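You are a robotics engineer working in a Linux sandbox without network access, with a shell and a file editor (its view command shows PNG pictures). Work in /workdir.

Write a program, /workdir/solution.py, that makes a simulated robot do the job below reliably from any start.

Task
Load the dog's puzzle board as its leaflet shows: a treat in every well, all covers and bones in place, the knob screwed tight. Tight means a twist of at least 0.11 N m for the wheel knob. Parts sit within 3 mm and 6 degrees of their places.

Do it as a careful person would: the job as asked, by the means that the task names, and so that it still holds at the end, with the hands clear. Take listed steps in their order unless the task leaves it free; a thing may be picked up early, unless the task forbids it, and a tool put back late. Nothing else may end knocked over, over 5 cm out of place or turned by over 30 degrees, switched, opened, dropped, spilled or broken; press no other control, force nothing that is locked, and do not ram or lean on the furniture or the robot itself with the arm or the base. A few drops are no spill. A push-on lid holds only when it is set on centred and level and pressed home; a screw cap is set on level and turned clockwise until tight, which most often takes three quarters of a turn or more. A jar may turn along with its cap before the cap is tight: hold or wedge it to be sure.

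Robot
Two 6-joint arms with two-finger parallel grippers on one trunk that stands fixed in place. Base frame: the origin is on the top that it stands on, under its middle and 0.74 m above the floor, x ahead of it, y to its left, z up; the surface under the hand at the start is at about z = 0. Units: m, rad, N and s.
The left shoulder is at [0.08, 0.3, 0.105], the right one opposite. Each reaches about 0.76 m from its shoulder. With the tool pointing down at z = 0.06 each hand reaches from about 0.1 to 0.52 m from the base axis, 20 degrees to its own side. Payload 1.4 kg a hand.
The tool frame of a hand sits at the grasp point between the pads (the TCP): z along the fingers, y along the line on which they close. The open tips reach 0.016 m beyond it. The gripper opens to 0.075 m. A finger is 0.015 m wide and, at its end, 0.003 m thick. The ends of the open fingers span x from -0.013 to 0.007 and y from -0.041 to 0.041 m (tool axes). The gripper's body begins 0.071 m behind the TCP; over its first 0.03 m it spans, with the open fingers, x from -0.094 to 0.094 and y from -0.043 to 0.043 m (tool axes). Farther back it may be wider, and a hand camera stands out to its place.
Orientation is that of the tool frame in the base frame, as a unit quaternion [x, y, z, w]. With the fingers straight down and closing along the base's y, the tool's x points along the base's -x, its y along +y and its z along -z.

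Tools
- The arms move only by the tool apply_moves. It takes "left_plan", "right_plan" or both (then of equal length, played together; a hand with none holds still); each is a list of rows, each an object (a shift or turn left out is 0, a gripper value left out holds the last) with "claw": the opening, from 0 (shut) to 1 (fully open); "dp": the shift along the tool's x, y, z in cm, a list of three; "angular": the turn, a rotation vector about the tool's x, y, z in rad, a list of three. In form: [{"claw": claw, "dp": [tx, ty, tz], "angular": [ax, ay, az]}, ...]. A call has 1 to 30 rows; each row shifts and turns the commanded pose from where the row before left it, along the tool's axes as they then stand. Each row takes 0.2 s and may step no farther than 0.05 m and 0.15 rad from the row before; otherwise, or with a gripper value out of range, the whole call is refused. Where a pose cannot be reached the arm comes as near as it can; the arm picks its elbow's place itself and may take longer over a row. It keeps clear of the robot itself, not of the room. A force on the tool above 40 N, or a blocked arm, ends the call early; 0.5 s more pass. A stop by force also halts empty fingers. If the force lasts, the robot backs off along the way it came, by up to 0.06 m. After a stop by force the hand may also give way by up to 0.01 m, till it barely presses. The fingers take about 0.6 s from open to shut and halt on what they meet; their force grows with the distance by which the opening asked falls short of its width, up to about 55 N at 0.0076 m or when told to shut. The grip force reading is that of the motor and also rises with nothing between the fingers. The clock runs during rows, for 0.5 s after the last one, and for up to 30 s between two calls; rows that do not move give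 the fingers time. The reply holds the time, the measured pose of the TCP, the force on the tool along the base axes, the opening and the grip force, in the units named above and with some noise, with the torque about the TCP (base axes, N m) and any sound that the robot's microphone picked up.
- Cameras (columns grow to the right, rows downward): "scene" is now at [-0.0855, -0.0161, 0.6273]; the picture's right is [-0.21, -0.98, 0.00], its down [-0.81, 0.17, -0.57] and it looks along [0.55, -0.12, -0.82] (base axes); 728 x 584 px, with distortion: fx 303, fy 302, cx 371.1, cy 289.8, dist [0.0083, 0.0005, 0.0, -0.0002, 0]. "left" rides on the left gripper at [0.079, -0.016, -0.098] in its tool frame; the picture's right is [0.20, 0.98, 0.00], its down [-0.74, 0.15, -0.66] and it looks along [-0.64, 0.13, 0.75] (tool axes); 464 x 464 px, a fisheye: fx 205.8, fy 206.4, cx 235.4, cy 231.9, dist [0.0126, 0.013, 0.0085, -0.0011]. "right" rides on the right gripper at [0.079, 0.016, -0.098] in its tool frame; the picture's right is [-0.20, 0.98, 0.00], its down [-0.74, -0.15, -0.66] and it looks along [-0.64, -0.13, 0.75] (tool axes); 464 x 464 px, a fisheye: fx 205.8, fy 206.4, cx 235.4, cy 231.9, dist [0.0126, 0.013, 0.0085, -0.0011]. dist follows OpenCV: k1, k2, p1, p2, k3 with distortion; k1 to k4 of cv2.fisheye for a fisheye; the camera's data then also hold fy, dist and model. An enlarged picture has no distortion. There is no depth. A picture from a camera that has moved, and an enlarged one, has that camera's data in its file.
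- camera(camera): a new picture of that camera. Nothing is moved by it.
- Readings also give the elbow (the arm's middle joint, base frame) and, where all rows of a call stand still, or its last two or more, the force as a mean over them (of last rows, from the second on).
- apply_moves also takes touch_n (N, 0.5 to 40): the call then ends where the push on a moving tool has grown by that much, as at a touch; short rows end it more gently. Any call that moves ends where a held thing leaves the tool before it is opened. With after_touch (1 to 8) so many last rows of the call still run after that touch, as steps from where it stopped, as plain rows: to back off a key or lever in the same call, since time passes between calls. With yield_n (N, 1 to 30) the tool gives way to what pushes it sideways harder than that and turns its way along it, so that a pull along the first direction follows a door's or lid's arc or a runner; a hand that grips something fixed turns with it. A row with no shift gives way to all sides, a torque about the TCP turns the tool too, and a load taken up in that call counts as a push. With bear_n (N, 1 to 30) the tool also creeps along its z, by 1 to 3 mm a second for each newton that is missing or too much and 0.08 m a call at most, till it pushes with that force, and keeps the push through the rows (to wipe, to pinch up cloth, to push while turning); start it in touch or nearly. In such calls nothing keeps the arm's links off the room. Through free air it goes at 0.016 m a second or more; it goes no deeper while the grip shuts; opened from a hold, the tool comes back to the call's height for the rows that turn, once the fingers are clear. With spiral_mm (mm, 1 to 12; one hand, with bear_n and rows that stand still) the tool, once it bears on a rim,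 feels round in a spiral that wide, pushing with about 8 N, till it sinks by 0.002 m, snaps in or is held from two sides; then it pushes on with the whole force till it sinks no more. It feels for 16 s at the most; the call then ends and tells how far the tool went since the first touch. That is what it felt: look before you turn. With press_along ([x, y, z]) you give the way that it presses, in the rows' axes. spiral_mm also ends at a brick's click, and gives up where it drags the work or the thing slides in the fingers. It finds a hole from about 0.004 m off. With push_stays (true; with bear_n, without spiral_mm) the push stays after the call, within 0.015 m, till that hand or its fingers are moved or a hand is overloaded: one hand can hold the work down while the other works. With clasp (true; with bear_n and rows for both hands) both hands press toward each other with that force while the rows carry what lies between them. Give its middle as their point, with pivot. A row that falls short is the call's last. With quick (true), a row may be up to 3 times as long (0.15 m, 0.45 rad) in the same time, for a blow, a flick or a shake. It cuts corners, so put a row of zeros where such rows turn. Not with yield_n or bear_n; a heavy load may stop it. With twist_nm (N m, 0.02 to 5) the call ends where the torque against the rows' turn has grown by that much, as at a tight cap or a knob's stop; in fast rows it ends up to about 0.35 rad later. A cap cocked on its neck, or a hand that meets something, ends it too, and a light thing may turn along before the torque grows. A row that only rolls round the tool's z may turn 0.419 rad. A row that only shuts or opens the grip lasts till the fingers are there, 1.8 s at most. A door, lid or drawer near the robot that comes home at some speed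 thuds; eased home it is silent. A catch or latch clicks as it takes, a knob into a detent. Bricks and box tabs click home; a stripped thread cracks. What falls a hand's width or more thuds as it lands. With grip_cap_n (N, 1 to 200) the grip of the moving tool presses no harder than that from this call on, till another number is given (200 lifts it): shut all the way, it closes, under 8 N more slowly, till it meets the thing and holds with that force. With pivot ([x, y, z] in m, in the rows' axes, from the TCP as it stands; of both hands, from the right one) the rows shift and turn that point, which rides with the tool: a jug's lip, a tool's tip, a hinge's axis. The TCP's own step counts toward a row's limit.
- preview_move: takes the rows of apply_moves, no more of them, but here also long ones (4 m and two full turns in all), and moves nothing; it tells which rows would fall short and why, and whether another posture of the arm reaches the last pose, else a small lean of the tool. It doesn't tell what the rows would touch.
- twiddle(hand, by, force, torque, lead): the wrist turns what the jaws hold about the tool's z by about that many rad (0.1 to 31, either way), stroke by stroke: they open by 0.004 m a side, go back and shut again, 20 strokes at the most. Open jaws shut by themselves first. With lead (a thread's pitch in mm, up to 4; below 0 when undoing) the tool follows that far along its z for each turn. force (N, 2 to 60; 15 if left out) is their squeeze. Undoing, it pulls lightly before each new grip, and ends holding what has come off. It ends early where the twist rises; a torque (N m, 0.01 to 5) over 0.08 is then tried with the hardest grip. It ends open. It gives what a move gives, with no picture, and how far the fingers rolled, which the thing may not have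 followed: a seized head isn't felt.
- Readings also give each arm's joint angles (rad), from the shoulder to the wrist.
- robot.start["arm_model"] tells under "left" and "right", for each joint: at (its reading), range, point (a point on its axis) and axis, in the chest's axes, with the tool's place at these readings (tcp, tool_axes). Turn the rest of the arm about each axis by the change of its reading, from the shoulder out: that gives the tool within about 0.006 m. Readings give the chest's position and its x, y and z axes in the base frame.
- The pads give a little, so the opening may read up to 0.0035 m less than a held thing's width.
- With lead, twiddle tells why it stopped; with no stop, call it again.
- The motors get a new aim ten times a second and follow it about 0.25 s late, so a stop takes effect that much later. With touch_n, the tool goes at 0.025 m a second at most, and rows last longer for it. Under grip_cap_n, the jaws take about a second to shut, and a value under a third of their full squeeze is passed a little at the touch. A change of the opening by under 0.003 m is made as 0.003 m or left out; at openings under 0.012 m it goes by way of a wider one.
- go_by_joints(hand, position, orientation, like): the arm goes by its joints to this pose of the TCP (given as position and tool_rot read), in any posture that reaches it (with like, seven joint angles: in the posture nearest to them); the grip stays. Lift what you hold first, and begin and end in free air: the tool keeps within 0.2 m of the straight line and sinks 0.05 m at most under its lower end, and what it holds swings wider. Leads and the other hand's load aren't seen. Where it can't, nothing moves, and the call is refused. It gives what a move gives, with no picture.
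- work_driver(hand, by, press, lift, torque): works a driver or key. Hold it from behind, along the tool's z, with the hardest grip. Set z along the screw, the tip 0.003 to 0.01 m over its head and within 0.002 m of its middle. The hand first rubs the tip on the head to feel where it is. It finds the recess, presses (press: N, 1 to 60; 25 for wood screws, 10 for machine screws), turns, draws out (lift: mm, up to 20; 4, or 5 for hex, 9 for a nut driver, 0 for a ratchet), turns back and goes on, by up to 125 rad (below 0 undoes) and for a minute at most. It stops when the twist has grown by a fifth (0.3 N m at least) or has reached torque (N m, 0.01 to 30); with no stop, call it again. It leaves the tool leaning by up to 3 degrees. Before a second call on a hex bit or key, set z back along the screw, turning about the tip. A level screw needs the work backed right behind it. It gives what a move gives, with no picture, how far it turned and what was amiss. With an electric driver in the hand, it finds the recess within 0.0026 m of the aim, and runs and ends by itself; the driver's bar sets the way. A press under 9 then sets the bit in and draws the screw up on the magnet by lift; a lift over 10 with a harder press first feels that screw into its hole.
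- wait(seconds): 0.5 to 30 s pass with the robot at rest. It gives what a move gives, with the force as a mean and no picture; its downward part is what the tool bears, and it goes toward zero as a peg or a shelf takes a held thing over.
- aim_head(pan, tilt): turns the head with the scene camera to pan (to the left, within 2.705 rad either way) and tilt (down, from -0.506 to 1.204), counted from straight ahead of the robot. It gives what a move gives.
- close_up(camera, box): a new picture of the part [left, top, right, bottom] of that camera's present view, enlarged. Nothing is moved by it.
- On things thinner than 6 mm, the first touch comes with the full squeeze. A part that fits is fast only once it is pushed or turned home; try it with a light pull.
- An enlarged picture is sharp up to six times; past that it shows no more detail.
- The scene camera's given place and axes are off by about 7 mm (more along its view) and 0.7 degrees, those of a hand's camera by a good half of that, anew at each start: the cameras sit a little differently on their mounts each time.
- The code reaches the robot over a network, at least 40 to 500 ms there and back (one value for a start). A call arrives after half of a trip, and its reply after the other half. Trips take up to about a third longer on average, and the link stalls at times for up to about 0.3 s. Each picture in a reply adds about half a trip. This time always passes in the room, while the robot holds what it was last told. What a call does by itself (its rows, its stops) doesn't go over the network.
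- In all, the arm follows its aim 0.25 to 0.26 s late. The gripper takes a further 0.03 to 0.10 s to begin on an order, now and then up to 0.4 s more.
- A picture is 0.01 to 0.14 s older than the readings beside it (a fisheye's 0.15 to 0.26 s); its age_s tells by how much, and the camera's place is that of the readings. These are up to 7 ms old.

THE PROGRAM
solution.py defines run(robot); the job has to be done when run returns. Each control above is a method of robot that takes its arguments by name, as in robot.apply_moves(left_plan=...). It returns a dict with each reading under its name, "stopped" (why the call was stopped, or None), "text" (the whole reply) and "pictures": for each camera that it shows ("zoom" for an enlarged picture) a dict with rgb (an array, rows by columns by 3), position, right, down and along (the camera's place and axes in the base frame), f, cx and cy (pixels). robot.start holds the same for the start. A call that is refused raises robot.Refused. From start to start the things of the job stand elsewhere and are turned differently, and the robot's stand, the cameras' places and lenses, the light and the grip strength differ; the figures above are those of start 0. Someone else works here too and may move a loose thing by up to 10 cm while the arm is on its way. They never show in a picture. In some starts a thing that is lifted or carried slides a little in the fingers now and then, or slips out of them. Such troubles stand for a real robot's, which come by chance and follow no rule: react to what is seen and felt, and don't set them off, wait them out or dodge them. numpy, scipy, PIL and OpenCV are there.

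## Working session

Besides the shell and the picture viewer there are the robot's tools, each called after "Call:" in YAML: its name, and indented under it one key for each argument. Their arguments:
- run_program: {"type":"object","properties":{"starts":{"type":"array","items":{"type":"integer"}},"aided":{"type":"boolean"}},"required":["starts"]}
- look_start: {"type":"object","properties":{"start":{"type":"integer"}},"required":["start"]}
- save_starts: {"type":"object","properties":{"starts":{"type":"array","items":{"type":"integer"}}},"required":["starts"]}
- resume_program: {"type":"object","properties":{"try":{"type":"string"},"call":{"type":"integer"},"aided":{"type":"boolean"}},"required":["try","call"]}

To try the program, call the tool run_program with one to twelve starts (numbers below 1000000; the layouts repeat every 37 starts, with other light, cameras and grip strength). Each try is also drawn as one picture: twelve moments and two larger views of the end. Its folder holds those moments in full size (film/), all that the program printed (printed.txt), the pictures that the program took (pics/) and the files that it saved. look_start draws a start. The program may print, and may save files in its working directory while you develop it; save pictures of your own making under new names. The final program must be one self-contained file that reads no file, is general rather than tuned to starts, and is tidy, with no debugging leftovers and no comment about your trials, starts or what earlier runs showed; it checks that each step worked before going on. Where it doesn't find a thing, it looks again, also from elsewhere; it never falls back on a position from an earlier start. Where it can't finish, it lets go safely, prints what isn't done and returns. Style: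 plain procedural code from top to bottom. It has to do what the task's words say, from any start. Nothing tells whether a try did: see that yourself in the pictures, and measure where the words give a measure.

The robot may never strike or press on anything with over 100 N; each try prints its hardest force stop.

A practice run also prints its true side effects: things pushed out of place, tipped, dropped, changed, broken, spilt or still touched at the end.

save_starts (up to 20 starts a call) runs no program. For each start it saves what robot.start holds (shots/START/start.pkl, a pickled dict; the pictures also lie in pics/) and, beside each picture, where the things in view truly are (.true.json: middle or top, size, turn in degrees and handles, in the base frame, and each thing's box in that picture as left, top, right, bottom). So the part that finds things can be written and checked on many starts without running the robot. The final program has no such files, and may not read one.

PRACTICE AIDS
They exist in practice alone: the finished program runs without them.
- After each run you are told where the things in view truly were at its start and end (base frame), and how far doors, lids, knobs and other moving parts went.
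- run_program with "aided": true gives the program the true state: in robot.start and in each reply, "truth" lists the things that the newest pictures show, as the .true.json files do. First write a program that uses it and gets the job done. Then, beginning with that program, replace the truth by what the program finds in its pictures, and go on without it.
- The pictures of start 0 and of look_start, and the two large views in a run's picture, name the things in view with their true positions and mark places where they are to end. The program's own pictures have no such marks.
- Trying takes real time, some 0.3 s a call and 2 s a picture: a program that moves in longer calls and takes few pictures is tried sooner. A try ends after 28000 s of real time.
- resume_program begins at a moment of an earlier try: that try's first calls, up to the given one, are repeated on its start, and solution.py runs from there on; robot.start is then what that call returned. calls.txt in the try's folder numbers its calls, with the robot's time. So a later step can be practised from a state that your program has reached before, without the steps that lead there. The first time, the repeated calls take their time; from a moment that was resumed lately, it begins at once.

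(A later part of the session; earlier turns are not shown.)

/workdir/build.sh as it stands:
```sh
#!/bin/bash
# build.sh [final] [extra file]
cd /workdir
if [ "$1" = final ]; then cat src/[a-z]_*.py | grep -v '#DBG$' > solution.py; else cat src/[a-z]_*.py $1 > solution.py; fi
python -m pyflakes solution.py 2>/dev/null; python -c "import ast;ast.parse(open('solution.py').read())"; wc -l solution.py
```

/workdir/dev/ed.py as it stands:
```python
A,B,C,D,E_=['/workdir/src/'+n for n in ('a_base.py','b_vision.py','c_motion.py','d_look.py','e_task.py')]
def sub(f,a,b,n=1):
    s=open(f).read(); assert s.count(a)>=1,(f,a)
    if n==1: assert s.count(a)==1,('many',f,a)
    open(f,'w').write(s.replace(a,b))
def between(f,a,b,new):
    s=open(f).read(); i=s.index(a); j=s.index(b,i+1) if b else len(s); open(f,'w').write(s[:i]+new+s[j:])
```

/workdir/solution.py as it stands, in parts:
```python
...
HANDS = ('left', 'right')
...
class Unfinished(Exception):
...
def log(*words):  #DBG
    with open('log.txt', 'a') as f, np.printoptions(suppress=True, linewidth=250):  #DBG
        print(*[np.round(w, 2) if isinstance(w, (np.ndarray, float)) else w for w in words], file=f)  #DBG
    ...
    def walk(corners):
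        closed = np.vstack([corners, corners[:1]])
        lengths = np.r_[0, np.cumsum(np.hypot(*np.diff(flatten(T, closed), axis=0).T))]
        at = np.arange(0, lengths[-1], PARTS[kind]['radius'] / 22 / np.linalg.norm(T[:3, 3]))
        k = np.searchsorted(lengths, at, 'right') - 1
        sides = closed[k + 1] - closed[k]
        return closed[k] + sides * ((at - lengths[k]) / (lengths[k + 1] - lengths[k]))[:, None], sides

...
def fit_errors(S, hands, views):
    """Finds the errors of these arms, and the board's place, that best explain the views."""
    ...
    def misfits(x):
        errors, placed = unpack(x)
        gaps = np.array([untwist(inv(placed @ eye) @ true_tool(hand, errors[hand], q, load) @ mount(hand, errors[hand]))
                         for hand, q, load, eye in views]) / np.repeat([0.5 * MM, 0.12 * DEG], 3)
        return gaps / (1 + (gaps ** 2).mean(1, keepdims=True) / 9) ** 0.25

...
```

```bash
cd /workdir && cat src/d_look.py
```

```text
# ---------------------------------------------------------------- looking

def photograph(S, camera, points=None):
    """A camera's picture or, with points, an enlarged one that just holds them."""
    robot = S['robot']
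    eye, fingers = S.get('head'), []
    if camera in HANDS:
        tool = tool_now(S, camera)
        eye = tool @ mount(camera, S['errors'][camera])
        leeway = box((-3, 3), (-3, 3), (-3, 3))[:, None] * MM
        fingers = [apply(tool, (finger(side, S['now'][camera + '_grip_width']) + leeway).reshape(-1, 3)) for side in (-1, 1)]
    if points is None:
        raw = robot.camera(camera=camera)['pictures'][camera]
    else:
        lens = S['lenses'][camera]
        size = np.array(lens['rgb'].shape[1::-1])
        uv = project(lens, apply(inv(eye), points))
        half = np.clip((np.ptp(uv, axis=0) / size).max(), 0.14, 0.7) * size / 2
        middle = np.clip((uv.max(0) + uv.min(0)) / 2, half, size - half)
        raw = robot.close_up(camera=camera, box=[int(v) for v in (*(middle - half), *(middle + half))])['pictures']['zoom']
    pic = develop(raw, S['gains'][camera], eye, fingers)
    if fingers: pic.update(hand=camera, opening=S['now'][camera + '_grip_width'], tool=tool)  #DBG
    S['pics'] = S.get('pics', 0) + 1; pic['n'] = S['pics']  #DBG
    if S['board'] is not None:
        pic['board_pose'] = S['board']
        pic['uncovered'] = 1 - shadow(pic, fingers + [apply(part['pose'], solid) for part in S['parts']
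                                                      for solid in SOLIDS[part['kind']]])
    return pic


def slab(T, half, low, high):
    return apply(T, box((-half[0], half[0]), (-half[1], half[1]), (low, high)))


def move_board(S, T):
    """Notes where the board now lies, and with it all that is in place on it."""
    S['board'] = upright(T[:2, 3], BOARD_TOP, yaw_of(T))
    for part in S['parts']:
        if part['place']:
            part['pose'] = S['board'] @ part['place']['rest']


def best_alignment(pic, guesses, spread, reaches):
    """Of some guesses at the board's pose in the camera, the one that fits best once refined, and how well."""
    best = (None, 0.0)
    for guess in guesses:
        T, fitting, wanted = align([pic], board_edges, guess, guess, spread, np.eye(4), reaches)
        if fitting / max(wanted, 150) > best[1]:
            best = (T, fitting / max(wanted, 150))
    return best


def board_from_head(S):
    """The board's pose in the head camera's frame, or None."""
    pic = photograph(S, 'scene')
    spots = [spot_slab(pic, 2 * colour(pic, 'board') - colour(pic, 'wood'), BOARD_HALF, BOARD_TOP)]
    for spot in spots + ([S['board']] if S['board'] is not None else []):
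        zoom = photograph(S, 'scene', slab(spot, BOARD_HALF + 0.025, -BOARD_TOP, POST_TOP))
        zoom.pop('uncovered', None)
        guesses = [guess for turn in (0, np.pi) for askew in (-3 * DEG, 0, 3 * DEG) for guess in
                   board_guesses(zoom, inv(zoom['pose']) @ spot @ upright((0, 0), 0, turn + askew), 1.5 * DEG, 0.25 * DEG)[:1]]
        T, fit = best_alignment(zoom, guesses, np.array([0.02, 0.02, 0.015, DEG, DEG, 5 * DEG]), (10, 6, 4, 3, 2, 2))
        log('  board from head', fit); keep(S, 'headboard', zoom, board=T)  #DBG
        if fit > 0.5:
            return T
    return None


def board_from_hand(S, pics, near):
    """The board's pose as a hand's pictures show it, truest at the pose near in its frame; or None."""
    eye = pics[0]['pose']
    prior = inv(eye) @ S['board']
    spread = np.array([0.01, 0.01, 1.5 * MM, 0.3 * DEG, 0.3 * DEG, 3 * DEG])
    T, fitting, wanted = align(pics[:1], board_edges, prior, prior, spread, near, (7, 4, 2.5, 2))
    if fitting < max(0.7 * wanted, 40):
        other, fit = best_alignment(pics[0], board_guesses(pics[0], prior, 7 * DEG, DEG), 2 * spread, (10, 6, 4, 2.5))
        log('      board search', fitting, wanted, fit)  #DBG
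        if fit > 1.15 * fitting / max(wanted, 150):
            T = other
    T, fitting, wanted = align(pics, board_edges, T, prior, spread, near, (3, 2, 2))
    log('      board', fitting, wanted, untwist(inv(prior @ near) @ T @ near) / np.repeat([MM, DEG], 3))  #DBG
    keep(S, 'handboard', pics[0], board=T)  #DBG
    if fitting < max(0.55 * wanted, 30):
        return None
    move_board(S, eye @ T)
    return eye @ T


def new_part(kind, T):
    return dict(kind=kind, pose=T, place=None, grip=None)


def identify(S, camera, sort, xy, z):
    """The part of a sort that a camera sees near xy at height z, upright, fallen over or askew; or None.

    To count as fallen it has to fit clearly better, unless it is known to lie so."""
    known = [part['kind'] for part in loose_ones(S, sort) if distance(xy, part['pose'][:2, 3]) < 2 * PARTS[sort]['radius']]
    zoom = photograph(S, camera, np.vstack([envelope(kind, upright(xy, z), 12 * MM) for kind in [sort] + known]))
    poses, fits = {}, {}

    def merit(kind):
        return fits[kind] - 0.12 * (kind in FALLS and kind not in known)

    for kind in PARTS:
        if sort_of(kind) == sort and (sort == 'knob' or all(merit(other) < FULL_FIT for other in fits)):
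            T, fit = fit_standing(zoom, kind, xy, z)
            poses[kind], fits[kind] = upright(T[:2, 3], T[2, 3], yaw_of(T)), fit
            log('    spot', kind, camera, xy / MM, z / MM, 'fit', fit, versus(S, kind, T)); keep(S, 'spot', zoom, kind=kind, T=T, fit=fit, xy=xy, z=z) if kind == sort or fit > 0.45 else None  #DBG
    if sort == 'knob':
        del fits['knob' if hollow(zoom, poses['knob on its head']) else 'knob on its head']
    best = max(fits, key=merit)
    uneven = z > TRAY_FLOOR or sort != 'treat' and ground(S, xy[None], PARTS[sort]['radius'])[0] > 0
    if uneven and fits[best] < FULL_FIT:
        kind, T, fit = fit_tumbled(zoom, sort, xy, z)
        log('    tumbled', kind, camera, fit, lean_of(T) / DEG, versus(S, kind, T)); keep(S, 'spot', zoom, kind=kind, T=T, fit=fit, xy=xy, z=z) if fit > 0.6 else None  #DBG
        if fit > max(fits[best] + 0.15, CLOSE_FIT):
            return new_part(kind, T)
    return new_part(best, poses[best]) if merit(best) > GOOD_FIT else None


def loose_parts(S, camera, pic, sort, near, count, reach=None):
    """Up to count loose parts of a sort that a picture shows, within reach of the place near."""
    radius = PARTS[sort]['radius']
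    xs, ys = (MAP_X, MAP_Y) if reach is None else [(at - reach - radius, at + reach + radius) for at in near]
    spots = []
    for level in (0.0, BOARD_TOP):
        for score, xy in spot_parts(pic, sort, level, xs, ys):
            on_board = (abs(local(S['board'], xy)) < BOARD_HALF).all()
            z = ground(S, xy[None], 0.5 * radius)[0]
            z = z if on_board or z <= TRAY_RIM else 0.0
            taken = any(part['place'] and part['kind'] == sort and distance(xy, part['pose'][:2, 3]) < 1.3 * radius
                        for part in S['parts'])
            if on_board == (level > 0) and not taken:
                on_tray = sort == 'treat' and (z > 0 or on_board)
                spots.append((score + 0.5 * on_tray - distance(xy, near) * (0.4 if reach is None else 6), xy, z))
    found = []
    for _, xy, z in sorted(spots, key=lambda spot: -spot[0])[:count + 4]:
        if len(found) < count and all(distance(xy, other['pose'][:2, 3]) > radius for other in found):
            part = identify(S, camera, sort, xy, z)
            if part and not any(is_same(part, other) for other in found):
                found.append(part)
    return found


def is_same(part, other):
    """Whether two sightings are of one and the same part."""
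    sort = sort_of(part['kind'])
    return sort_of(other['kind']) == sort and apart(part['pose'], other['pose']) < 1.4 * PARTS[sort]['radius']


def forget(S, part):
    """Strikes a part that isn't where it was from the list."""
    S['parts'] = [other for other in S['parts'] if other is not part]


def loose_ones(S, sort):
    return [part for part in S['parts'] if sort_of(part['kind']) == sort and not part['place']]


def missing(S, sort):
    """How many parts of a sort are not accounted for."""
    return max(PARTS[sort]['count'] - sum(sort_of(part['kind']) == sort for part in S['parts']), 0)


def map_clutter(S, pic):
    """Maps how deep each spot of the table lies inside anything that is no thing of the job."""
    known = [slab(S['board'], BOARD_HALF + 5 * MM, -BOARD_TOP, 0), slab(S['tray'], TRAY_HALF + 10 * MM, 0, TRAY_RIM)]
    known += [envelope(part['kind'], part['pose'], 5 * MM) for part in S['parts']]
    bare, places = from_above(pic, np.maximum(colour(pic, 'table'), shadow(pic, known)), 0.0, MAP_CELL)
    strange = cv2.morphologyEx(np.uint8(bare < 0.5), cv2.MORPH_CLOSE, np.ones((3, 3)))
    strange = cv2.morphologyEx(strange, cv2.MORPH_OPEN, np.ones((3, 3))) > 0
    sideways = places[0, :, 1]
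    open_top = sideways[(~strange)[(places[:, 0, 0] > 0.2) & (places[:, 0, 0] < 0.55)].mean(0) > 0.25]
    S['walls'] = (min(open_top.min(), -0.385), max(open_top.max(), 0.385))
    regions = ndimage.label(~strange)[0]
    strange |= np.bincount(regions.ravel())[regions] * MAP_CELL ** 2 < 0.03
    strange &= (places[..., 0] > 0.17) | (abs(places[..., 1]) > 0.38)
    S['clutter'] = (ndimage.distance_transform_edt(strange) - ndimage.distance_transform_edt(~strange)) * MAP_CELL
    log('  walls', S['walls']); keep(S, 'map', pic, clutter=S['clutter'], known=known)  #DBG


def survey(S, trusted=None):
    """Looks over the table with the head camera; the part trusted has just been seen from nearer."""
    if S['out']:
        park(S, S['out'])
    T = board_from_head(S)
    if T is None and S['board'] is None:
        raise Unfinished('the board was not found')
    if T is not None:
        move_board(S, S['head'] @ T)
    pic = photograph(S, 'scene')
    S['tray'] = raised(spot_slab(pic, colour(pic, 'bone'), TRAY_HALF, TRAY_RIM), -TRAY_RIM)
    log('  survey board', versus(S, 'board', S['board']), 'tray', S['tray'][:2, 3] / MM, yaw_of(S['tray']) / DEG)  #DBG
    S['parts'] = [part for part in S['parts'] if part['place'] or part is S['held'] or part is trusted]
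    for sort in SORTS:
        count = missing(S, sort)
        again = [part for part in loose_ones(S, sort) if part is trusted]
        if count:
            found = loose_parts(S, 'scene', pic, sort, S['board'][:2, 3], count + len(again))
            S['parts'] += [part for part in found if not any(is_same(part, other) for other in again)][:count]
    map_clutter(S, pic)
    log('  survey found', {kind: sum(p['kind'] == kind for p in S['parts']) for kind in PARTS if kind in SORTS or any(p['kind'] == kind for p in S['parts'])})  #DBG


def viewpoints(S, hand, points, count):
    """Safe and widely different postures in which the hand's camera has a good view of some points, the best first."""
    dice = S['dice']
    tools = np.array([pose(rz(yaw) @ ry(np.pi - 25 * DEG * tilt) @ rx(15 * DEG * side),
                           [*(points.mean(0)[:2] + 0.3 * np.array([x, y])), 0.145 + 0.02 * z])
                      for yaw, (x, y, z, tilt, side) in zip(dice.uniform(-np.pi, np.pi, 4000), dice.uniform(-1, 1, (4000, 5)))])
    tools = tools[joint_room(backward(hand, tools)) > 0.12]
    tools = tools[strain(S, hand, raised(tools, -0.04), FULL_OPENING, 0.04) < 1.2]
    seen = spread_out(np.linalg.inv(tools @ mount(hand, ERRORS_MEAN)), points)
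    away = np.linalg.norm(seen, axis=2)
    clear = (seen[..., 2] > 0.6 * away) & (seen[..., 1] < 0.1 * away)
    view = (clear * ramp(away, 0.45, 0.25)).mean(1)
    postures = backward(hand, tools[np.argsort(-view)[:max(len(view) // 3, count)]])
    chosen = list(postures[:1])
    while 0 < len(chosen) < min(count, len(postures)):
        gaps = np.linalg.norm((postures[:, None] - np.array(chosen)) * [1.5, 1, 1, 1.5, 3, 0.7], axis=2).min(1)
        chosen.append(postures[gaps.argmax()])
    log('  viewpoints', hand, len(view), np.sort(view)[-1:])  #DBG
    return chosen


def view_from(S, hand, posture):
    """Takes an arm to a posture and gives its camera's picture."""
    travel(S, hand, np.clip(posture - S['errors'][hand][:6], JOINT_LOW, JOINT_HIGH), FULL_OPENING)
    return photograph(S, hand)


def search(S, sort):
    """Looks for the missing parts of a sort with the hands all over the table, first behind the arms' feet."""
    for x, y, _ in box((0.14, 0.3, 0.46), (0.36, -0.36, 0, 0.18, -0.18, 0.54, -0.54), [0]):
        hand = 'left' if y > 0 else 'right'
        for posture in viewpoints(S, hand, ring(0.07, 0, (x, y)), 1) if missing(S, sort) else []:
            known = loose_ones(S, sort)
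            found = loose_parts(S, hand, view_from(S, hand, posture), sort, (x, y), len(known) + 1, 0.13)
            log('   search', sort, hand, x, y, [part['pose'][:3, 3] / MM for part in found])  #DBG
            S['parts'] += [part for part in found if not any(is_same(part, other) for other in known)][:missing(S, sort)]


# ---------------------------------------------------------------- looking at a place

def same_way(kind, T, like):
    """The pose T of a part, turned by whole periods so as to lie nearest to the pose like."""
    return turned(T, wrap(yaw_of(T) - yaw_of(like), PARTS[kind]['period']) + yaw_of(like) - yaw_of(T))


def near(S, part, place):
    """Whether a part lies on a place of its kind, or on the way into it."""
    return (part['kind'] == place['kind'] and part['pose'][2, 3] > TRAY_RIM
            and min(apart(part['pose'], S['board'] @ T) for T in place['way']) < PARTS[part['kind']]['radius'])


def filled(S, place):
    return any(part['place'] is place for part in S['parts'])


def sits(kind, T, rest):
    """Whether a part at the pose T lies as it does at the pose rest."""
    off = untwist(inv(rest) @ same_way(kind, T, rest))
    if kind == 'treat':
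        return np.hypot(*off[:2]) < WELL_RADIUS - PARTS[kind]['radius'] + 1.5 * MM and off[2] < 4 * MM
    return np.hypot(*off[:2]) < 2.2 * MM and abs(off[2]) < 2.2 * MM and np.linalg.norm(off[3:]) < 4 * DEG


def lying(S, camera, place):
    """The pose, in the board's frame, of the part that a camera sees on a place or on the way into it; or None."""
    kind, rest = place['kind'], place['rest']
    zoom = photograph(S, camera, np.vstack([envelope(kind, S['board'] @ T, 10 * MM) for T in place['way']]))
    board = S['board'] if camera == 'scene' else board_from_hand(S, [photograph(S, camera), zoom], rest)
    if board is None:
        return None
    zoom['board_pose'] = board
    spread = np.array([5 * MM, 5 * MM, 0.3 * MM, 0.3 * DEG, 0.3 * DEG, 10 * DEG if PARTS[kind]['period'] else 0.01 * DEG])
    T, fit = fit_part(zoom, kind, [board @ rest], spread, slack=4 * MM)
    neighbours = [apply(board @ part['place']['rest'], solid) for part in S['parts'] for solid in SOLIDS[part['kind']]
                  if part['place'] and part['place'] is not place and part['kind'] != 'treat']
    if kind in ('cup', 'slider') and covers(zoom, kind, board @ rest, neighbours):
        along = (inv(board @ rest) @ T)[1, 3] if kind == 'slider' and fit > CLOSE_FIT else 0.0
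        log('     covers', fit, untwist(inv(board @ rest) @ T) / np.repeat([MM, DEG], 3))  #DBG
        T, fit = board @ rest @ shift(0, min(along, 0.0), 0), 1.0
    short_of = place['way'][::4] + [raised(place['release'], h) for h in np.linspace(0, place['lift'], 4)]
    T, fit = fit_askew(zoom, kind, [board @ guess for guess in short_of], T, fit)
    log('     check', camera, place['name'], fit, untwist(inv(board @ rest) @ T) / np.repeat([MM, DEG], 3), versus(S, kind, T)); keep(S, 'check', zoom, kind=kind, T=T, fit=fit, prior=board @ rest)  #DBG
    return inv(board) @ T if fit > GOOD_FIT else None


def inspect(S, camera, place):
    """Looks at a place and lists the part that lies there, as in place if it sits right. Gives that part, or None."""
    kind = place['kind']
    T = lying(S, camera, place)
    S['parts'] = [part for part in S['parts'] if not near(S, part, place)]
    if T is None:
        return None
    part = new_part(kind, S['board'] @ T)
    S['parts'].append(part)
    if sits(kind, T, place['rest']) and (kind != 'knob' or S['tight']):
        part['place'] = place
    if not part['place']: log('   NOT SEATED', place['name'])  #DBG
    return part


def look_at(S, place):
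    """Takes either hand over a place, turned a new way each time, and inspects it from there."""
    tools = (S['board'] @ raised(place['rest'], LOOK + RECESS) @ GRIPS[place['kind']]).reshape(-1, 4, 4)
    costs = np.array([strain(S, hand, tools, FULL_OPENING, 0) for hand in HANDS])
    costs += np.pi - np.arccos(tools[:, 2, 2]) + S['dice'].uniform(0, 0.5, costs.shape)
    side, k = np.unravel_index(costs.argmin(), costs.shape)
    if np.isfinite(costs[side, k]) and travel(S, HANDS[side], above(S, HANDS[side], tools[k], 0), FULL_OPENING):
        inspect(S, HANDS[side], place)


# ---------------------------------------------------------------- learning the arms' errors

def fit_errors(S, hands, views):
    """Finds the errors of these arms, and the board's place, that best explain the views."""
    board = S['board']
    size = len(ERRORS_MEAN)

    def unpack(x):
        errors = {hand: ERRORS_MEAN + ERRORS_SPREAD * x[3 + k * size:3 + (k + 1) * size] for k, hand in enumerate(hands)}
        return errors, board @ upright(0.01 * x[:2], 0, DEG * x[2])

    def misfits(x):
        errors, placed = unpack(x)
        gaps = np.array([untwist(inv(placed @ eye) @ true_tool(hand, errors[hand], q, load) @ mount(hand, errors[hand]))
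                         for hand, q, load, eye in views]) / np.repeat([0.5 * MM, 0.12 * DEG], 3)
        return gaps / (1 + (gaps ** 2).mean(1, keepdims=True) / 9) ** 0.25

    start = np.concatenate([np.zeros(3)] + [(S['errors'][hand] - ERRORS_MEAN) / ERRORS_SPREAD for hand in hands])
    x = least_squares(lambda x: np.r_[x, misfits(x).ravel()], start, method='lm', ftol=1e-3).x
    errors, placed = unpack(x)
    S['errors'].update(errors)
    move_board(S, placed)
    return np.sqrt((misfits(x) ** 2).mean(1))


def board_views(S, hand):
    """Looks at the board from many postures, learning on the way. Stops early if it is missed twice running."""
    views, missed = [], 0
    for posture in viewpoints(S, hand, apply(S['board'], BOARD_POINTS[::5]), 14):
        pic = view_from(S, hand, posture)
        guesses = board_guesses(pic, inv(pic['pose']) @ S['board'], (10 if len(views) < 3 else 5) * DEG, DEG)
        T, fit = best_alignment(pic, guesses, np.repeat([0.03, 5 * DEG], 3), (14, 10, 7, 5, 3, 2, 2))
        log('   view', hand, posture, 'fit', fit, T is not None and untwist(inv(S['board'] @ inv(T)) @ pic['pose']) / np.repeat([MM, DEG], 3)); keep(S, 'calib', pic, board=T)  #DBG
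        missed = 0 if fit > 0.6 else missed + 1
        if not missed:
            q = joints_now(S, hand)
            views.append((hand, q, loads(hand, q), inv(T)))
            fit_errors(S, [hand], views)
        if len(views) == 10 or missed == 2:
            break
    park(S, hand)
    return views


def calibrate(S):
    """Learns each arm's errors from views of the board, and the head camera's from the board's place."""
    views = {}
    seen = board_from_head(S)
    for _ in range(7):
        hand = next(hand for hand in HANDS if hand not in views)
        S['errors'][hand] = ERRORS_MEAN.copy()
        views[hand] = board_views(S, hand)
        before, seen = seen, board_from_head(S)
        corners = [slab(T, BOARD_HALF, 0, 0)[:, :2] for T in (before, seen) if T is not None]
        if len(corners) < 2 or abs(corners[0] - corners[1]).max() > 3 * MM:
            views = {}
            survey(S)
        elif len(views[hand]) < 6:
            del views[hand]
            move_board(S, S['head'] @ seen)
        elif len(views) == len(HANDS):
            misfit = fit_errors(S, HANDS, views['left'] + views['right'])
            log('  calibrated', misfit, versus(S, 'board', S['board'])); [log('   ', h, S['errors'][h][:6] / DEG, S['errors'][h][17:20] / MM) for h in HANDS]  #DBG
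            S['head'] = S['board'] @ inv(seen)
            return
    raise Unfinished('the hand cameras could not measure the board')
```

```bash
cd /workdir && rm -rf /tmp/src_033 && cp -r src /tmp/src_033 && ./build.sh final && grep -n "log(\|keep(\|versus\|RESUME\|pickle\|DBG\|truth\|open(" solution.py; python - <<'EOF'
import re,ast
s=open('/workdir/solution.py').read()
print('triple blanks',[s[:m.start()].count('\n') for m in re.finditer(r'\n\n\n\n',s)])
print('max line',max(len(l) for l in s.split('\n')))
t=ast.parse(s)
names=[n.name for n in t.body if isinstance(n,(ast.FunctionDef,ast.ClassDef))]
for n in t.body:
    if isinstance(n,ast.Assign):
        for x in ast.walk(n.targets[0]):
            if isinstance(x,ast.Name): names.append(x.id)
print('unused',[n for n in names if len(re.findall(r'\b'+n+r'\b',s))<2])
# unused locals / args
for f in ast.walk(t):
    if isinstance(f,ast.FunctionDef):
        st={x.id for x in ast.walk(f) if isinstance(x,ast.Name) and isinstance(x.ctx,ast.Store)}|{a.arg for a in f.args.args}
        ld={x.id for x in ast.walk(f) if isinstance(x,ast.Name) and isinstance(x.ctx,ast.Load)}
        if st-ld-{'_'}: print(f.name,st-ld-{'_'})
# undefined
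import builtins
glob_=set(names)|set(dir(builtins))|{'cv2','np','ndimage','least_squares','Rotation'}
for f in t.body:
    if isinstance(f,ast.FunctionDef):
        st={x.id for x in ast.walk(f) if isinstance(x,ast.Name) and isinstance(x.ctx,ast.Store)}|{a.arg for x in ast.walk(f) if isinstance(x,ast.arguments) for a in x.args+([x.vararg] if x.vararg else [])+([x.kwarg] if x.kwarg else [])}|{x.name for x in ast.walk(f) if isinstance(x,(ast.FunctionDef,ast.ExceptHandler))}
        ld={x.id for x in ast.walk(f) if isinstance(x,ast.Name) and isinstance(x.ctx,ast.Load)}
        if ld-st-glob_: print('undefined',f.name,ld-st-glob_)
# blank lines before defs
L=s.split('\n')
print([i for i,l in enumerate(L) if (l.startswith('def ') or l.startswith('# ----')) and not (L[i-1]=='' and (L[i-2]=='' or L[i-2].startswith('# ---')))])
EOF
```

```text
2185 solution.py
586:    light = cv2.GaussianBlur(np.log(pic['rgb'] @ np.float32([0.3, 0.7, 0]) + 10), (0, 0), 2.2)
triple blanks []
max line 133
unused []
calibrate {'misfit'}
undefined turned_solid {'centre'}
[]
```

```bash
cd /workdir && python - <<'EOF'
import sys; sys.path.insert(0,'dev')
from ed import *
sub(D,"""    return np.sqrt((misfits(x) ** 2).mean(1))
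""","""    return np.sqrt((misfits(x) ** 2).mean(1))  #DBG
""")
sub(D,"""            misfit = fit_errors(S, HANDS, views['left'] + views['right'])
            log('  calibrated', misfit, versus""","""            fit_errors(S, HANDS, views['left'] + views['right'])
            log('  calibrated', versus""")
EOF
rm -rf /tmp/src_033 && cp -r src /tmp/src_033 && ./build.sh final && awk 'length>125{print FILENAME":"NR": "length}' solution.py | wc -l; awk 'length>120' solution.py | wc -l; python -c "import solution"; ls -d runs/032* | head -3; ls runs/032_start43; du -sh runs; df -h . | tail -1
```

```text
2184 solution.py
7
29
runs/032_start43
runs/032_start74
runs/032_start75
calls.txt
film
film.png
kept.pkl
log.txt
pics
printed.txt
solution.py
states
12G	runs
/dev/vda        252G   13G   69G  16% /
```

Call:
run_program:
  starts: [20,21,22,23,24,25,26,27,28,29,30,31]

```text
start 20: the program ran to its end; ended at 1338 s after 733 calls; force stops 0; side effects: none; picture: runs/033_start20/film.png
truly, at the start (base frame, m): puzzle board middle [0.356, -0.142, 0.033], turned 86.0 degrees; dog treat middle [0.438, 0.229, 0.01], turned -77.0 degrees; dog treat middle [0.478, 0.266, 0.01], turned -54.0 degrees; dog treat middle [0.466, 0.32, 0.01], turned -31.0 degrees; dog treat middle [0.413, 0.336, 0.01], turned -8.0 degrees; dog treat middle [0.373, 0.298, 0.01], turned 15.0 degrees; dog treat middle [0.385, 0.245, 0.01], turned 38.0 degrees; dog treat middle [0.426, 0.282, 0.01], turned 61.0 degrees; puzzle wheel middle [0.474, -0.443, 0.011], turned -70.0 degrees; hiding cup middle [0.166, 0.104, 0.021], turned 118.0 degrees; hiding cup middle [0.434, 0.098, 0.021], turned -133.0 degrees; puzzle slider middle [0.173, -0.017, 0.014], turned -121.0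 degrees; locking bone middle [0.516, -0.091, 0.011], turned 142.0 degrees; puzzle slider middle [0.074, -0.137, 0.014], turned -22.0 degrees; locking bone middle [0.323, -0.405, 0.011], turned -11.0 degrees; wheel knob middle [0.529, -0.172, 0.011], turned -86.0 degrees
truly, at the end (base frame, m): puzzle board middle [0.293, -0.18, 0.033], turned 85.0 degrees; puzzle wheel middle [0.287, -0.271, 0.044], turned 85.0 degrees; hiding cup middle [0.253, -0.169, 0.047], turned 97.0 degrees; hiding cup middle [0.336, -0.174, 0.047], turned -136.0 degrees; puzzle slider middle [0.272, -0.109, 0.04], turned 86.0 degrees; locking bone middle [0.331, -0.055, 0.037], turned -95.0 degrees; puzzle slider middle [0.277, -0.052, 0.04], turned -95.0 degrees; locking bone middle [0.327, -0.113, 0.037], turned 85.0 degrees; wheel knob middle [0.286, -0.272, 0.066], turned -48.0 degrees

start 21: the program ran to its end; ended at 1203 s after 701 calls; force stops 0; side effects: none; picture: runs/033_start21/film.png
truly, at the start (base frame, m): puzzle board middle [0.36, 0.26, 0.033], turned -90.0 degrees; dog treat middle [0.321, 0.53, 0.01], turned -110.0 degrees; dog treat middle [0.375, 0.54, 0.01], turned -87.0 degrees; dog treat middle [0.394, 0.591, 0.01], turned -64.0 degrees; dog treat middle [0.359, 0.634, 0.01], turned -41.0 degrees; dog treat middle [0.304, 0.624, 0.01], turned -18.0 degrees; dog treat middle [0.285, 0.572, 0.01], turned 5.0 degrees; dog treat middle [0.34, 0.582, 0.01], turned 28.0 degrees; puzzle wheel middle [0.378, -0.127, 0.011], turned -45.0 degrees; hiding cup middle [0.524, 0.178, 0.021], turned 118.0 degrees; hiding cup middle [0.501, 0.281, 0.021], turned -133.0 degrees; puzzle slider middle [0.367, 0.021, 0.014], turned 31.0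 degrees; locking bone middle [0.515, -0.046, 0.011], turned -22.0 degrees; puzzle slider middle [0.174, 0.271, 0.014], turned 3.0 degrees; locking bone middle [0.138, -0.08, 0.011], turned 49.0 degrees; wheel knob middle [0.449, 0.046, 0.011], turned 107.0 degrees
truly, at the end (base frame, m): puzzle board middle [0.36, 0.26, 0.033], turned -90.0 degrees; puzzle wheel middle [0.359, 0.352, 0.044], turned -91.0 degrees; hiding cup middle [0.319, 0.252, 0.047], turned -116.0 degrees; hiding cup middle [0.401, 0.252, 0.047], turned -132.0 degrees; puzzle slider middle [0.387, 0.193, 0.04], turned 90.0 degrees; locking bone middle [0.334, 0.134, 0.037], turned 90.0 degrees; puzzle slider middle [0.387, 0.134, 0.04], turned -90.0 degrees; locking bone middle [0.334, 0.192, 0.037], turned -90.0 degrees; wheel knob middle [0.36, 0.352, 0.066], turned 108.0 degrees

start 22: the program ran to its end; ended at 1105 s after 711 calls; force stops 0; side effects: none; picture: runs/033_start22/film.png
truly, at the start (base frame, m): puzzle board middle [0.368, -0.036, 0.033], turned -92.0 degrees; dog treat middle [0.4, 0.205, 0.01], turned -90.0 degrees; dog treat middle [0.448, 0.232, 0.01], turned -67.0 degrees; dog treat middle [0.448, 0.287, 0.01], turned -44.0 degrees; dog treat middle [0.4, 0.315, 0.01], turned -21.0 degrees; dog treat middle [0.352, 0.287, 0.01], turned 2.0 degrees; dog treat middle [0.352, 0.232, 0.01], turned 25.0 degrees; dog treat middle [0.4, 0.26, 0.01], turned 48.0 degrees; puzzle wheel middle [0.545, -0.392, 0.011], turned 116.0 degrees; hiding cup middle [0.224, 0.168, 0.021], turned 105.0 degrees; hiding cup middle [0.531, 0.1, 0.021], turned -71.0 degrees; puzzle slider middle [0.224, -0.21, 0.014], turned -137.0 degrees; locking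 bone middle [0.205, 0.003, 0.011], turned 4.0 degrees; puzzle slider middle [0.337, -0.393, 0.014], turned 15.0 degrees; locking bone middle [0.266, -0.306, 0.011], turned -147.0 degrees; wheel knob middle [0.235, -0.093, 0.011], turned -90.0 degrees
truly, at the end (base frame, m): puzzle board middle [0.368, -0.035, 0.033], turned -92.0 degrees; dog treat middle [0.392, -0.163, 0.018], turned 43.0 degrees; dog treat middle [0.391, -0.104, 0.018], turned -113.0 degrees; puzzle wheel middle [0.37, 0.057, 0.044], turned -92.0 degrees; hiding cup middle [0.41, -0.045, 0.047], turned 64.0 degrees; hiding cup middle [0.325, -0.043, 0.047], turned -103.0 degrees; puzzle slider middle [0.393, -0.104, 0.04], turned 88.0 degrees; locking bone middle [0.34, -0.102, 0.037], turned 88.0 degrees; puzzle slider middle [0.391, -0.161, 0.04], turned 88.0 degrees; locking bone middle [0.337, -0.161, 0.037], turned -92.0 degrees; wheel knob middle [0.37, 0.057, 0.066], turned 58.0 degrees

start 23: the program ran to its end; ended at 1203 s after 755 calls; force stops 0; side effects: none; picture: runs/033_start23/film.png
truly, at the start (base frame, m): puzzle board middle [0.386, 0.148, 0.033], turned -94.0 degrees; dog treat middle [0.467, 0.423, 0.01], turned -84.0 degrees; dog treat middle [0.512, 0.455, 0.01], turned -61.0 degrees; dog treat middle [0.506, 0.509, 0.01], turned -38.0 degrees; dog treat middle [0.456, 0.532, 0.01], turned -15.0 degrees; dog treat middle [0.411, 0.5, 0.01], turned 8.0 degrees; dog treat middle [0.417, 0.445, 0.01], turned 31.0 degrees; dog treat middle [0.462, 0.477, 0.01], turned 54.0 degrees; puzzle wheel middle [0.416, -0.234, 0.011], turned 165.0 degrees; hiding cup middle [0.538, 0.204, 0.021], turned -13.0 degrees; hiding cup middle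 [0.212, 0.241, 0.021], turned 0.0 degrees; puzzle slider middle [0.489, -0.097, 0.014], turned 165.0 degrees; locking bone middle [0.195, -0.156, 0.011], turned -21.0 degrees; puzzle slider middle [0.367, -0.073, 0.014], turned -96.0 degrees; locking bone middle [0.259, -0.262, 0.011], turned 161.0 degrees; wheel knob middle [0.153, 0.019, 0.011], turned 22.0 degrees
truly, at the end (base frame, m): puzzle board middle [0.385, 0.148, 0.033], turned -94.0 degrees; puzzle wheel middle [0.391, 0.24, 0.044], turned -94.0 degrees; hiding cup middle [0.344, 0.142, 0.047], turned -18.0 degrees; hiding cup middle [0.426, 0.137, 0.047], turned 68.0 degrees; puzzle slider middle [0.404, 0.019, 0.04], turned 86.0 degrees; locking bone middle [0.355, 0.081, 0.037], turned -93.0 degrees; puzzle slider middle [0.408, 0.079, 0.04], turned -94.0 degrees; locking bone middle [0.35, 0.023, 0.037], turned -94.0 degrees; wheel knob middle [0.391, 0.239, 0.066], turned -42.0 degrees

start 24: the program ran to its end; ended at 1109 s after 687 calls; force stops 0; side effects: none; picture: runs/033_start24/film.png
truly, at the start (base frame, m): puzzle board middle [0.309, 0.093, 0.033], turned -88.0 degrees; dog treat middle [0.283, 0.405, 0.01], turned -75.0 degrees; dog treat middle [0.322, 0.444, 0.01], turned -52.0 degrees; dog treat middle [0.307, 0.497, 0.01], turned -29.0 degrees; dog treat middle [0.254, 0.511, 0.01], turned -6.0 degrees; dog treat middle [0.216, 0.472, 0.01], turned 17.0 degrees; dog treat middle [0.23, 0.419, 0.01], turned 40.0 degrees; dog treat middle [0.269, 0.458, 0.01], turned 63.0 degrees; puzzle wheel middle [0.519, -0.203, 0.011], turned 136.0 degrees; hiding cup middle [0.462, 0.32, 0.021], turned 118.0 degrees; hiding cup middle [0.449, 0.068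, 0.021], turned -159.0 degrees; puzzle slider middle [0.36, -0.321, 0.014], turned -8.0 degrees; locking bone middle [0.278, -0.174, 0.011], turned -103.0 degrees; puzzle slider middle [0.242, -0.282, 0.014], turned -142.0 degrees; locking bone middle [0.047, -0.117, 0.011], turned -168.0 degrees; wheel knob middle [0.151, 0.01, 0.011], turned -37.0 degrees
truly, at the end (base frame, m): puzzle board middle [0.309, 0.093, 0.033], turned -88.0 degrees; puzzle wheel middle [0.306, 0.186, 0.044], turned -87.0 degrees; hiding cup middle [0.35, 0.088, 0.047], turned 119.0 degrees; hiding cup middle [0.267, 0.083, 0.047], turned -179.0 degrees; puzzle slider middle [0.338, 0.027, 0.04], turned 92.0 degrees; locking bone middle [0.287, -0.032, 0.037], turned -88.0 degrees; puzzle slider middle [0.34, -0.032, 0.04], turned -88.0 degrees; locking bone middle [0.284, 0.024, 0.037], turned 92.0 degrees; wheel knob middle [0.305, 0.185, 0.066], turned -35.0 degrees

start 25: the program ran to its end; ended at 1030 s after 700 calls; force stops 0; side effects: none; picture: runs/033_start25/film.png
truly, at the start (base frame, m): puzzle board middle [0.244, -0.037, 0.033], turned -5.0 degrees; dog treat middle [0.426, 0.161, 0.01], turned -102.0 degrees; dog treat middle [0.478, 0.178, 0.01], turned -79.0 degrees; dog treat middle [0.489, 0.232, 0.01], turned -56.0 degrees; dog treat middle [0.448, 0.269, 0.01], turned -33.0 degrees; dog treat middle [0.396, 0.251, 0.01], turned -10.0 degrees; dog treat middle [0.385, 0.198, 0.01], turned 13.0 degrees; dog treat middle [0.437, 0.215, 0.01], turned 36.0 degrees; puzzle wheel middle [0.359, -0.503, 0.011], turned -89.0 degrees; hiding cup middle [0.521, -0.013, 0.021], turned 175.0 degrees; hiding cup middle [0.485, -0.212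, 0.021], turned -1.0 degrees; puzzle slider middle [0.584, -0.439, 0.014], turned 64.0 degrees; locking bone middle [0.297, -0.352, 0.011], turned 7.0 degrees; puzzle slider middle [0.326, -0.224, 0.014], turned 77.0 degrees; locking bone middle [0.228, -0.433, 0.011], turned -21.0 degrees; wheel knob middle [0.481, -0.276, 0.011], turned 110.0 degrees
truly, at the end (base frame, m): puzzle board middle [0.243, -0.036, 0.033], turned -5.0 degrees; dog treat middle [0.245, -0.079, 0.018], turned -72.0 degrees; dog treat middle [0.372, -0.022, 0.018], turned -62.0 degrees; dog treat middle [0.312, -0.017, 0.018], turned -29.0 degrees; dog treat middle [0.255, 0.004, 0.018], turned 41.0 degrees; puzzle wheel middle [0.151, -0.028, 0.044], turned -6.0 degrees; hiding cup middle [0.248, -0.079, 0.047], turned 178.0 degrees; hiding cup middle [0.256, 0.005, 0.047], turned 3.0 degrees; puzzle slider middle [0.371, -0.021, 0.04], turned 175.0 degrees; locking bone middle [0.31, -0.069, 0.037], turned -6.0 degrees; puzzle slider middle [0.314, -0.017, 0.04], turned 173.0 degrees; locking bone middle [0.368, -0.075, 0.037], turned -5.0 degrees; wheel knob middle [0.152, -0.028, 0.066], turned 137.0 degrees

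start 26: the program ran to its end; ended at 1277 s after 687 calls; force stops 0; side effects: none; picture: runs/033_start26/film.png
truly, at the start (base frame, m): puzzle board middle [0.333, 0.073, 0.033], turned -93.0 degrees; dog treat middle [0.271, 0.339, 0.01], turned -113.0 degrees; dog treat middle [0.326, 0.346, 0.01], turned -90.0 degrees; dog treat middle [0.348, 0.397, 0.01], turned -67.0 degrees; dog treat middle [0.315, 0.441, 0.01], turned -44.0 degrees; dog treat middle [0.26, 0.434, 0.01], turned -21.0 degrees; dog treat middle [0.238, 0.383, 0.01], turned 2.0 degrees; dog treat middle [0.293, 0.39, 0.01], turned 25.0 degrees; puzzle wheel middle [0.265, -0.332, 0.011], turned 122.0 degrees; hiding cup middle [0.498, 0.1, 0.021], turned 18.0 degrees; hiding cup middle [0.482, -0.007, 0.021], turned -90.0 degrees; puzzle slider middle [0.193, -0.132, 0.014], turned -9.0 degrees; locking bone middle [0.446, -0.222, 0.011], turned -141.0 degrees; puzzle slider middle [0.17, 0.047, 0.014], turned 13.0 degrees; locking bone middle [0.51, -0.117, 0.011], turned -19.0 degrees; wheel knob middle [0.486, -0.324, 0.011], turned 112.0 degrees
truly, at the end (base frame, m): puzzle board middle [0.333, 0.073, 0.033], turned -93.0 degrees; dog treat middle [0.29, 0.066, 0.018], turned -73.0 degrees; dog treat middle [0.353, -0.053, 0.018], turned -149.0 degrees; dog treat middle [0.355, 0.003, 0.018], turned -146.0 degrees; puzzle wheel middle [0.338, 0.165, 0.044], turned -93.0 degrees; hiding cup middle [0.374, 0.062, 0.047], turned 3.0 degrees; hiding cup middle [0.29, 0.068, 0.047], turned -65.0 degrees; puzzle slider middle [0.353, -0.054, 0.04], turned -93.0 degrees; locking bone middle [0.303, 0.005, 0.037], turned -93.0 degrees; puzzle slider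 middle [0.357, 0.004, 0.04], turned -93.0 degrees; locking bone middle [0.3, -0.052, 0.037], turned 87.0 degrees; wheel knob middle [0.338, 0.164, 0.066], turned 39.0 degrees

start 27: the program ran to its end; ended at 1503 s after 711 calls; force stops 0; side effects: none; picture: runs/033_start27/film.png
truly, at the start (base frame, m): puzzle board middle [0.293, 0.021, 0.033], turned 179.0 degrees; dog treat middle [0.324, 0.333, 0.01], turned -122.0 degrees; dog treat middle [0.379, 0.331, 0.01], turned -99.0 degrees; dog treat middle [0.408, 0.378, 0.01], turned -76.0 degrees; dog treat middle [0.382, 0.426, 0.01], turned -53.0 degrees; dog treat middle [0.327, 0.428, 0.01], turned -30.0 degrees; dog treat middle [0.298, 0.381, 0.01], turned -7.0 degrees; dog treat middle [0.353, 0.38, 0.01], turned 16.0 degrees; puzzle wheel middle [0.492, -0.188, 0.011], turned -177.0 degrees; hiding cup middle [0.358, 0.192, 0.021], turned 143.0 degrees; hiding cup middle [0.472, 0.196, 0.021], turned -107.0 degrees; puzzle slider middle [0.315, -0.208, 0.014], turned -169.0 degrees; locking bone middle [0.157, -0.233, 0.011], turned -49.0 degrees; puzzle slider middle [0.359, -0.322, 0.014], turned 12.0 degrees; locking bone middle [0.203, -0.339, 0.011], turned -102.0 degrees; wheel knob middle [0.528, 0.007, 0.011], turned 26.0 degrees
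truly, at the end (base frame, m): puzzle board middle [0.294, 0.02, 0.033], turned 179.0 degrees; puzzle wheel middle [0.385, 0.02, 0.044], turned 179.0 degrees; hiding cup middle [0.284, -0.021, 0.047], turned -168.0 degrees; hiding cup middle [0.285, 0.063, 0.047], turned -127.0 degrees; puzzle slider middle [0.226, -0.005, 0.04], turned 179.0 degrees; locking bone middle [0.168, 0.049, 0.037], turned -1.0 degrees; puzzle slider middle [0.168, -0.005, 0.04], turned -1.0 degrees; locking bone middle [0.227, 0.05, 0.037], turned -1.0 degrees; wheel knob middle [0.386, 0.019, 0.066], turned 23.0 degrees

start 28: the program ran to its end; ended at 1496 s after 753 calls; force stops 0; side effects: none; picture: runs/033_start28/film.png
truly, at the start (base frame, m): puzzle board middle [0.364, -0.066, 0.033], turned -90.0 degrees; dog treat middle [0.452, 0.202, 0.01], turned -69.0 degrees; dog treat middle [0.486, 0.245, 0.01], turned -46.0 degrees; dog treat middle [0.467, 0.296, 0.01], turned -23.0 degrees; dog treat middle [0.412, 0.304, 0.01], turned 0.0 degrees; dog treat middle [0.378, 0.261, 0.01], turned 23.0 degrees; dog treat middle [0.398, 0.21, 0.01], turned 46.0 degrees; dog treat middle [0.432, 0.253, 0.01], turned 69.0 degrees; puzzle wheel middle [0.229, -0.335, 0.011], turned 17.0 degrees; hiding cup middle [0.259, 0.194, 0.021], turned -96.0 degrees; hiding cup middle [0.508, -0.303, 0.021], turned 135.0 degrees; puzzle slider middle [0.212, -0.126, 0.014], turned 62.0 degrees; locking bone middle [0.411, -0.315, 0.011], turned 35.0 degrees; puzzle slider middle [0.286, -0.502, 0.014], turned 17.0 degrees; locking bone middle [0.401, -0.475, 0.011], turned 70.0 degrees; wheel knob middle [0.53, -0.174, 0.011], turned -160.0 degrees
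truly, at the end (base frame, m): puzzle board middle [0.364, -0.066, 0.033], turned -90.0 degrees; dog treat middle [0.39, -0.193, 0.018], turned -44.0 degrees; dog treat middle [0.391, -0.134, 0.018], turned -10.0 degrees; puzzle wheel middle [0.364, 0.026, 0.044], turned -90.0 degrees; hiding cup middle [0.321, -0.075, 0.047], turned -95.0 degrees; hiding cup middle [0.406, -0.074, 0.047], turned 165.0 degrees; puzzle slider middle [0.391, -0.135, 0.04], turned -90.0 degrees; locking bone middle [0.337, -0.134, 0.037], turned 90.0 degrees; puzzle slider middle [0.391, -0.191, 0.04], turned 90.0 degrees; locking bone middle [0.338, -0.191, 0.037], turned -90.0 degrees; wheel knob middle [0.363, 0.026, 0.066], turned -169.0 degrees

start 29: the program ran to its end; ended at 1091 s after 730 calls; force stops 0; side effects: none; picture: runs/033_start29/film.png
truly, at the start (base frame, m): puzzle board middle [0.349, 0.045, 0.033], turned -91.0 degrees; dog treat middle [0.407, 0.341, 0.01], turned -100.0 degrees; dog treat middle [0.459, 0.359, 0.01], turned -77.0 degrees; dog treat middle [0.469, 0.413, 0.01], turned -54.0 degrees; dog treat middle [0.427, 0.449, 0.01], turned -31.0 degrees; dog treat middle [0.375, 0.43, 0.01], turned -8.0 degrees; dog treat middle [0.365, 0.376, 0.01], turned 15.0 degrees; dog treat middle [0.417, 0.395, 0.01], turned 38.0 degrees; puzzle wheel middle [0.527, -0.313, 0.011], turned -173.0 degrees; hiding cup middle [0.242, 0.339, 0.021], turned 61.0 degrees; hiding cup middle [0.2, 0.106, 0.021], turned -6.0 degrees; puzzle slider middle [0.161, 0.021, 0.014], turned 152.0 degrees; locking bone middle [0.13, -0.134, 0.011], turned 123.0 degrees; puzzle slider middle [0.208, -0.093, 0.014], turned 61.0 degrees; locking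 bone middle [0.328, -0.364, 0.011], turned -95.0 degrees; wheel knob middle [0.533, 0.037, 0.011], turned 134.0 degrees
truly, at the end (base frame, m): puzzle board middle [0.349, 0.045, 0.033], turned -91.0 degrees; dog treat middle [0.371, -0.08, 0.018], turned 144.0 degrees; dog treat middle [0.373, -0.022, 0.018], turned -43.0 degrees; puzzle wheel middle [0.352, 0.137, 0.044], turned -92.0 degrees; hiding cup middle [0.307, 0.037, 0.047], turned 8.0 degrees; hiding cup middle [0.39, 0.036, 0.047], turned 60.0 degrees; puzzle slider middle [0.374, -0.023, 0.04], turned 89.0 degrees; locking bone middle [0.321, -0.021, 0.037], turned 89.0 degrees; puzzle slider middle [0.373, -0.081, 0.04], turned -92.0 degrees; locking bone middle [0.321, -0.08, 0.037], turned -91.0 degrees; wheel knob middle [0.352, 0.137, 0.066], turned 118.0 degrees

start 30: the program ran to its end; ended at 1065 s after 668 calls; force stops 0; side effects: none; picture: runs/033_start30/film.png
truly, at the start (base frame, m): puzzle board middle [0.36, 0.26, 0.033], turned -90.0 degrees; dog treat middle [0.352, 0.527, 0.01], turned -101.0 degrees; dog treat middle [0.404, 0.545, 0.01], turned -78.0 degrees; dog treat middle [0.415, 0.599, 0.01], turned -55.0 degrees; dog treat middle [0.373, 0.635, 0.01], turned -32.0 degrees; dog treat middle [0.321, 0.617, 0.01], turned -9.0 degrees; dog treat middle [0.311, 0.563, 0.01], turned 14.0 degrees; dog treat middle [0.363, 0.581, 0.01], turned 37.0 degrees; puzzle wheel middle [0.515, -0.115, 0.011], turned -90.0 degrees; hiding cup middle [0.209, 0.135, 0.021], turned 159.0 degrees; hiding cup middle [0.504, 0.273, 0.021], turned 87.0 degrees; puzzle slider middle [0.329, -0.176, 0.014], turned -54.0 degrees; locking bone middle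 [0.117, -0.034, 0.011], turned 96.0 degrees; puzzle slider middle [0.523, 0.022, 0.014], turned -176.0 degrees; locking bone middle [0.402, -0.007, 0.011], turned 173.0 degrees; wheel knob middle [0.529, 0.413, 0.011], turned -115.0 degrees
truly, at the end (base frame, m): puzzle board middle [0.36, 0.26, 0.033], turned -90.0 degrees; puzzle wheel middle [0.36, 0.352, 0.044], turned -90.0 degrees; hiding cup middle [0.401, 0.252, 0.047], turned 159.0 degrees; hiding cup middle [0.319, 0.252, 0.047], turned 87.0 degrees; puzzle slider middle [0.387, 0.192, 0.04], turned 90.0 degrees; locking bone middle [0.335, 0.193, 0.037], turned -90.0 degrees; puzzle slider middle [0.387, 0.133, 0.04], turned -91.0 degrees; locking bone middle [0.333, 0.134, 0.037], turned 90.0 degrees; wheel knob middle [0.36, 0.352, 0.066], turned -56.0 degrees

start 31: the program ran to its end; ended at 1447 s after 778 calls; force stops 0; side effects: none; picture: runs/033_start31/film.png
truly, at the start (base frame, m): puzzle board middle [0.281, 0.034, 0.033], turned -166.0 degrees; dog treat middle [0.409, 0.347, 0.01], turned -66.0 degrees; dog treat middle [0.441, 0.392, 0.01], turned -43.0 degrees; dog treat middle [0.418, 0.442, 0.01], turned -20.0 degrees; dog treat middle [0.363, 0.447, 0.01], turned 3.0 degrees; dog treat middle [0.331, 0.403, 0.01], turned 26.0 degrees; dog treat middle [0.354, 0.352, 0.01], turned 49.0 degrees; dog treat middle [0.386, 0.397, 0.01], turned 72.0 degrees; puzzle wheel middle [0.549, -0.26, 0.011], turned 115.0 degrees; hiding cup middle [0.439, 0.22, 0.021], turned 178.0 degrees; hiding cup middle [0.54, 0.045, 0.021], turned -13.0 degrees; puzzle slider middle [0.289, -0.367, 0.014], turned -16.0 degrees; locking bone middle [0.278, -0.233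, 0.011], turned -170.0 degrees; puzzle slider middle [0.125, -0.221, 0.014], turned 110.0 degrees; locking bone middle [0.17, -0.157, 0.011], turned -83.0 degrees; wheel knob middle [0.501, -0.112, 0.011], turned -93.0 degrees
truly, at the end (base frame, m): puzzle board middle [0.281, 0.034, 0.033], turned -166.0 degrees; puzzle wheel middle [0.371, 0.057, 0.044], turned -166.0 degrees; hiding cup middle [0.284, -0.008, 0.047], turned -177.0 degrees; hiding cup middle [0.262, 0.072, 0.047], turned -28.0 degrees; puzzle slider middle [0.221, -0.009, 0.04], turned -165.0 degrees; locking bone middle [0.209, 0.044, 0.037], turned -166.0 degrees; puzzle slider middle [0.166, -0.024, 0.04], turned -165.0 degrees; locking bone middle [0.152, 0.027, 0.037], turned -166.0 degrees; wheel knob middle [0.37, 0.057, 0.066], turned -9.0 degrees
```

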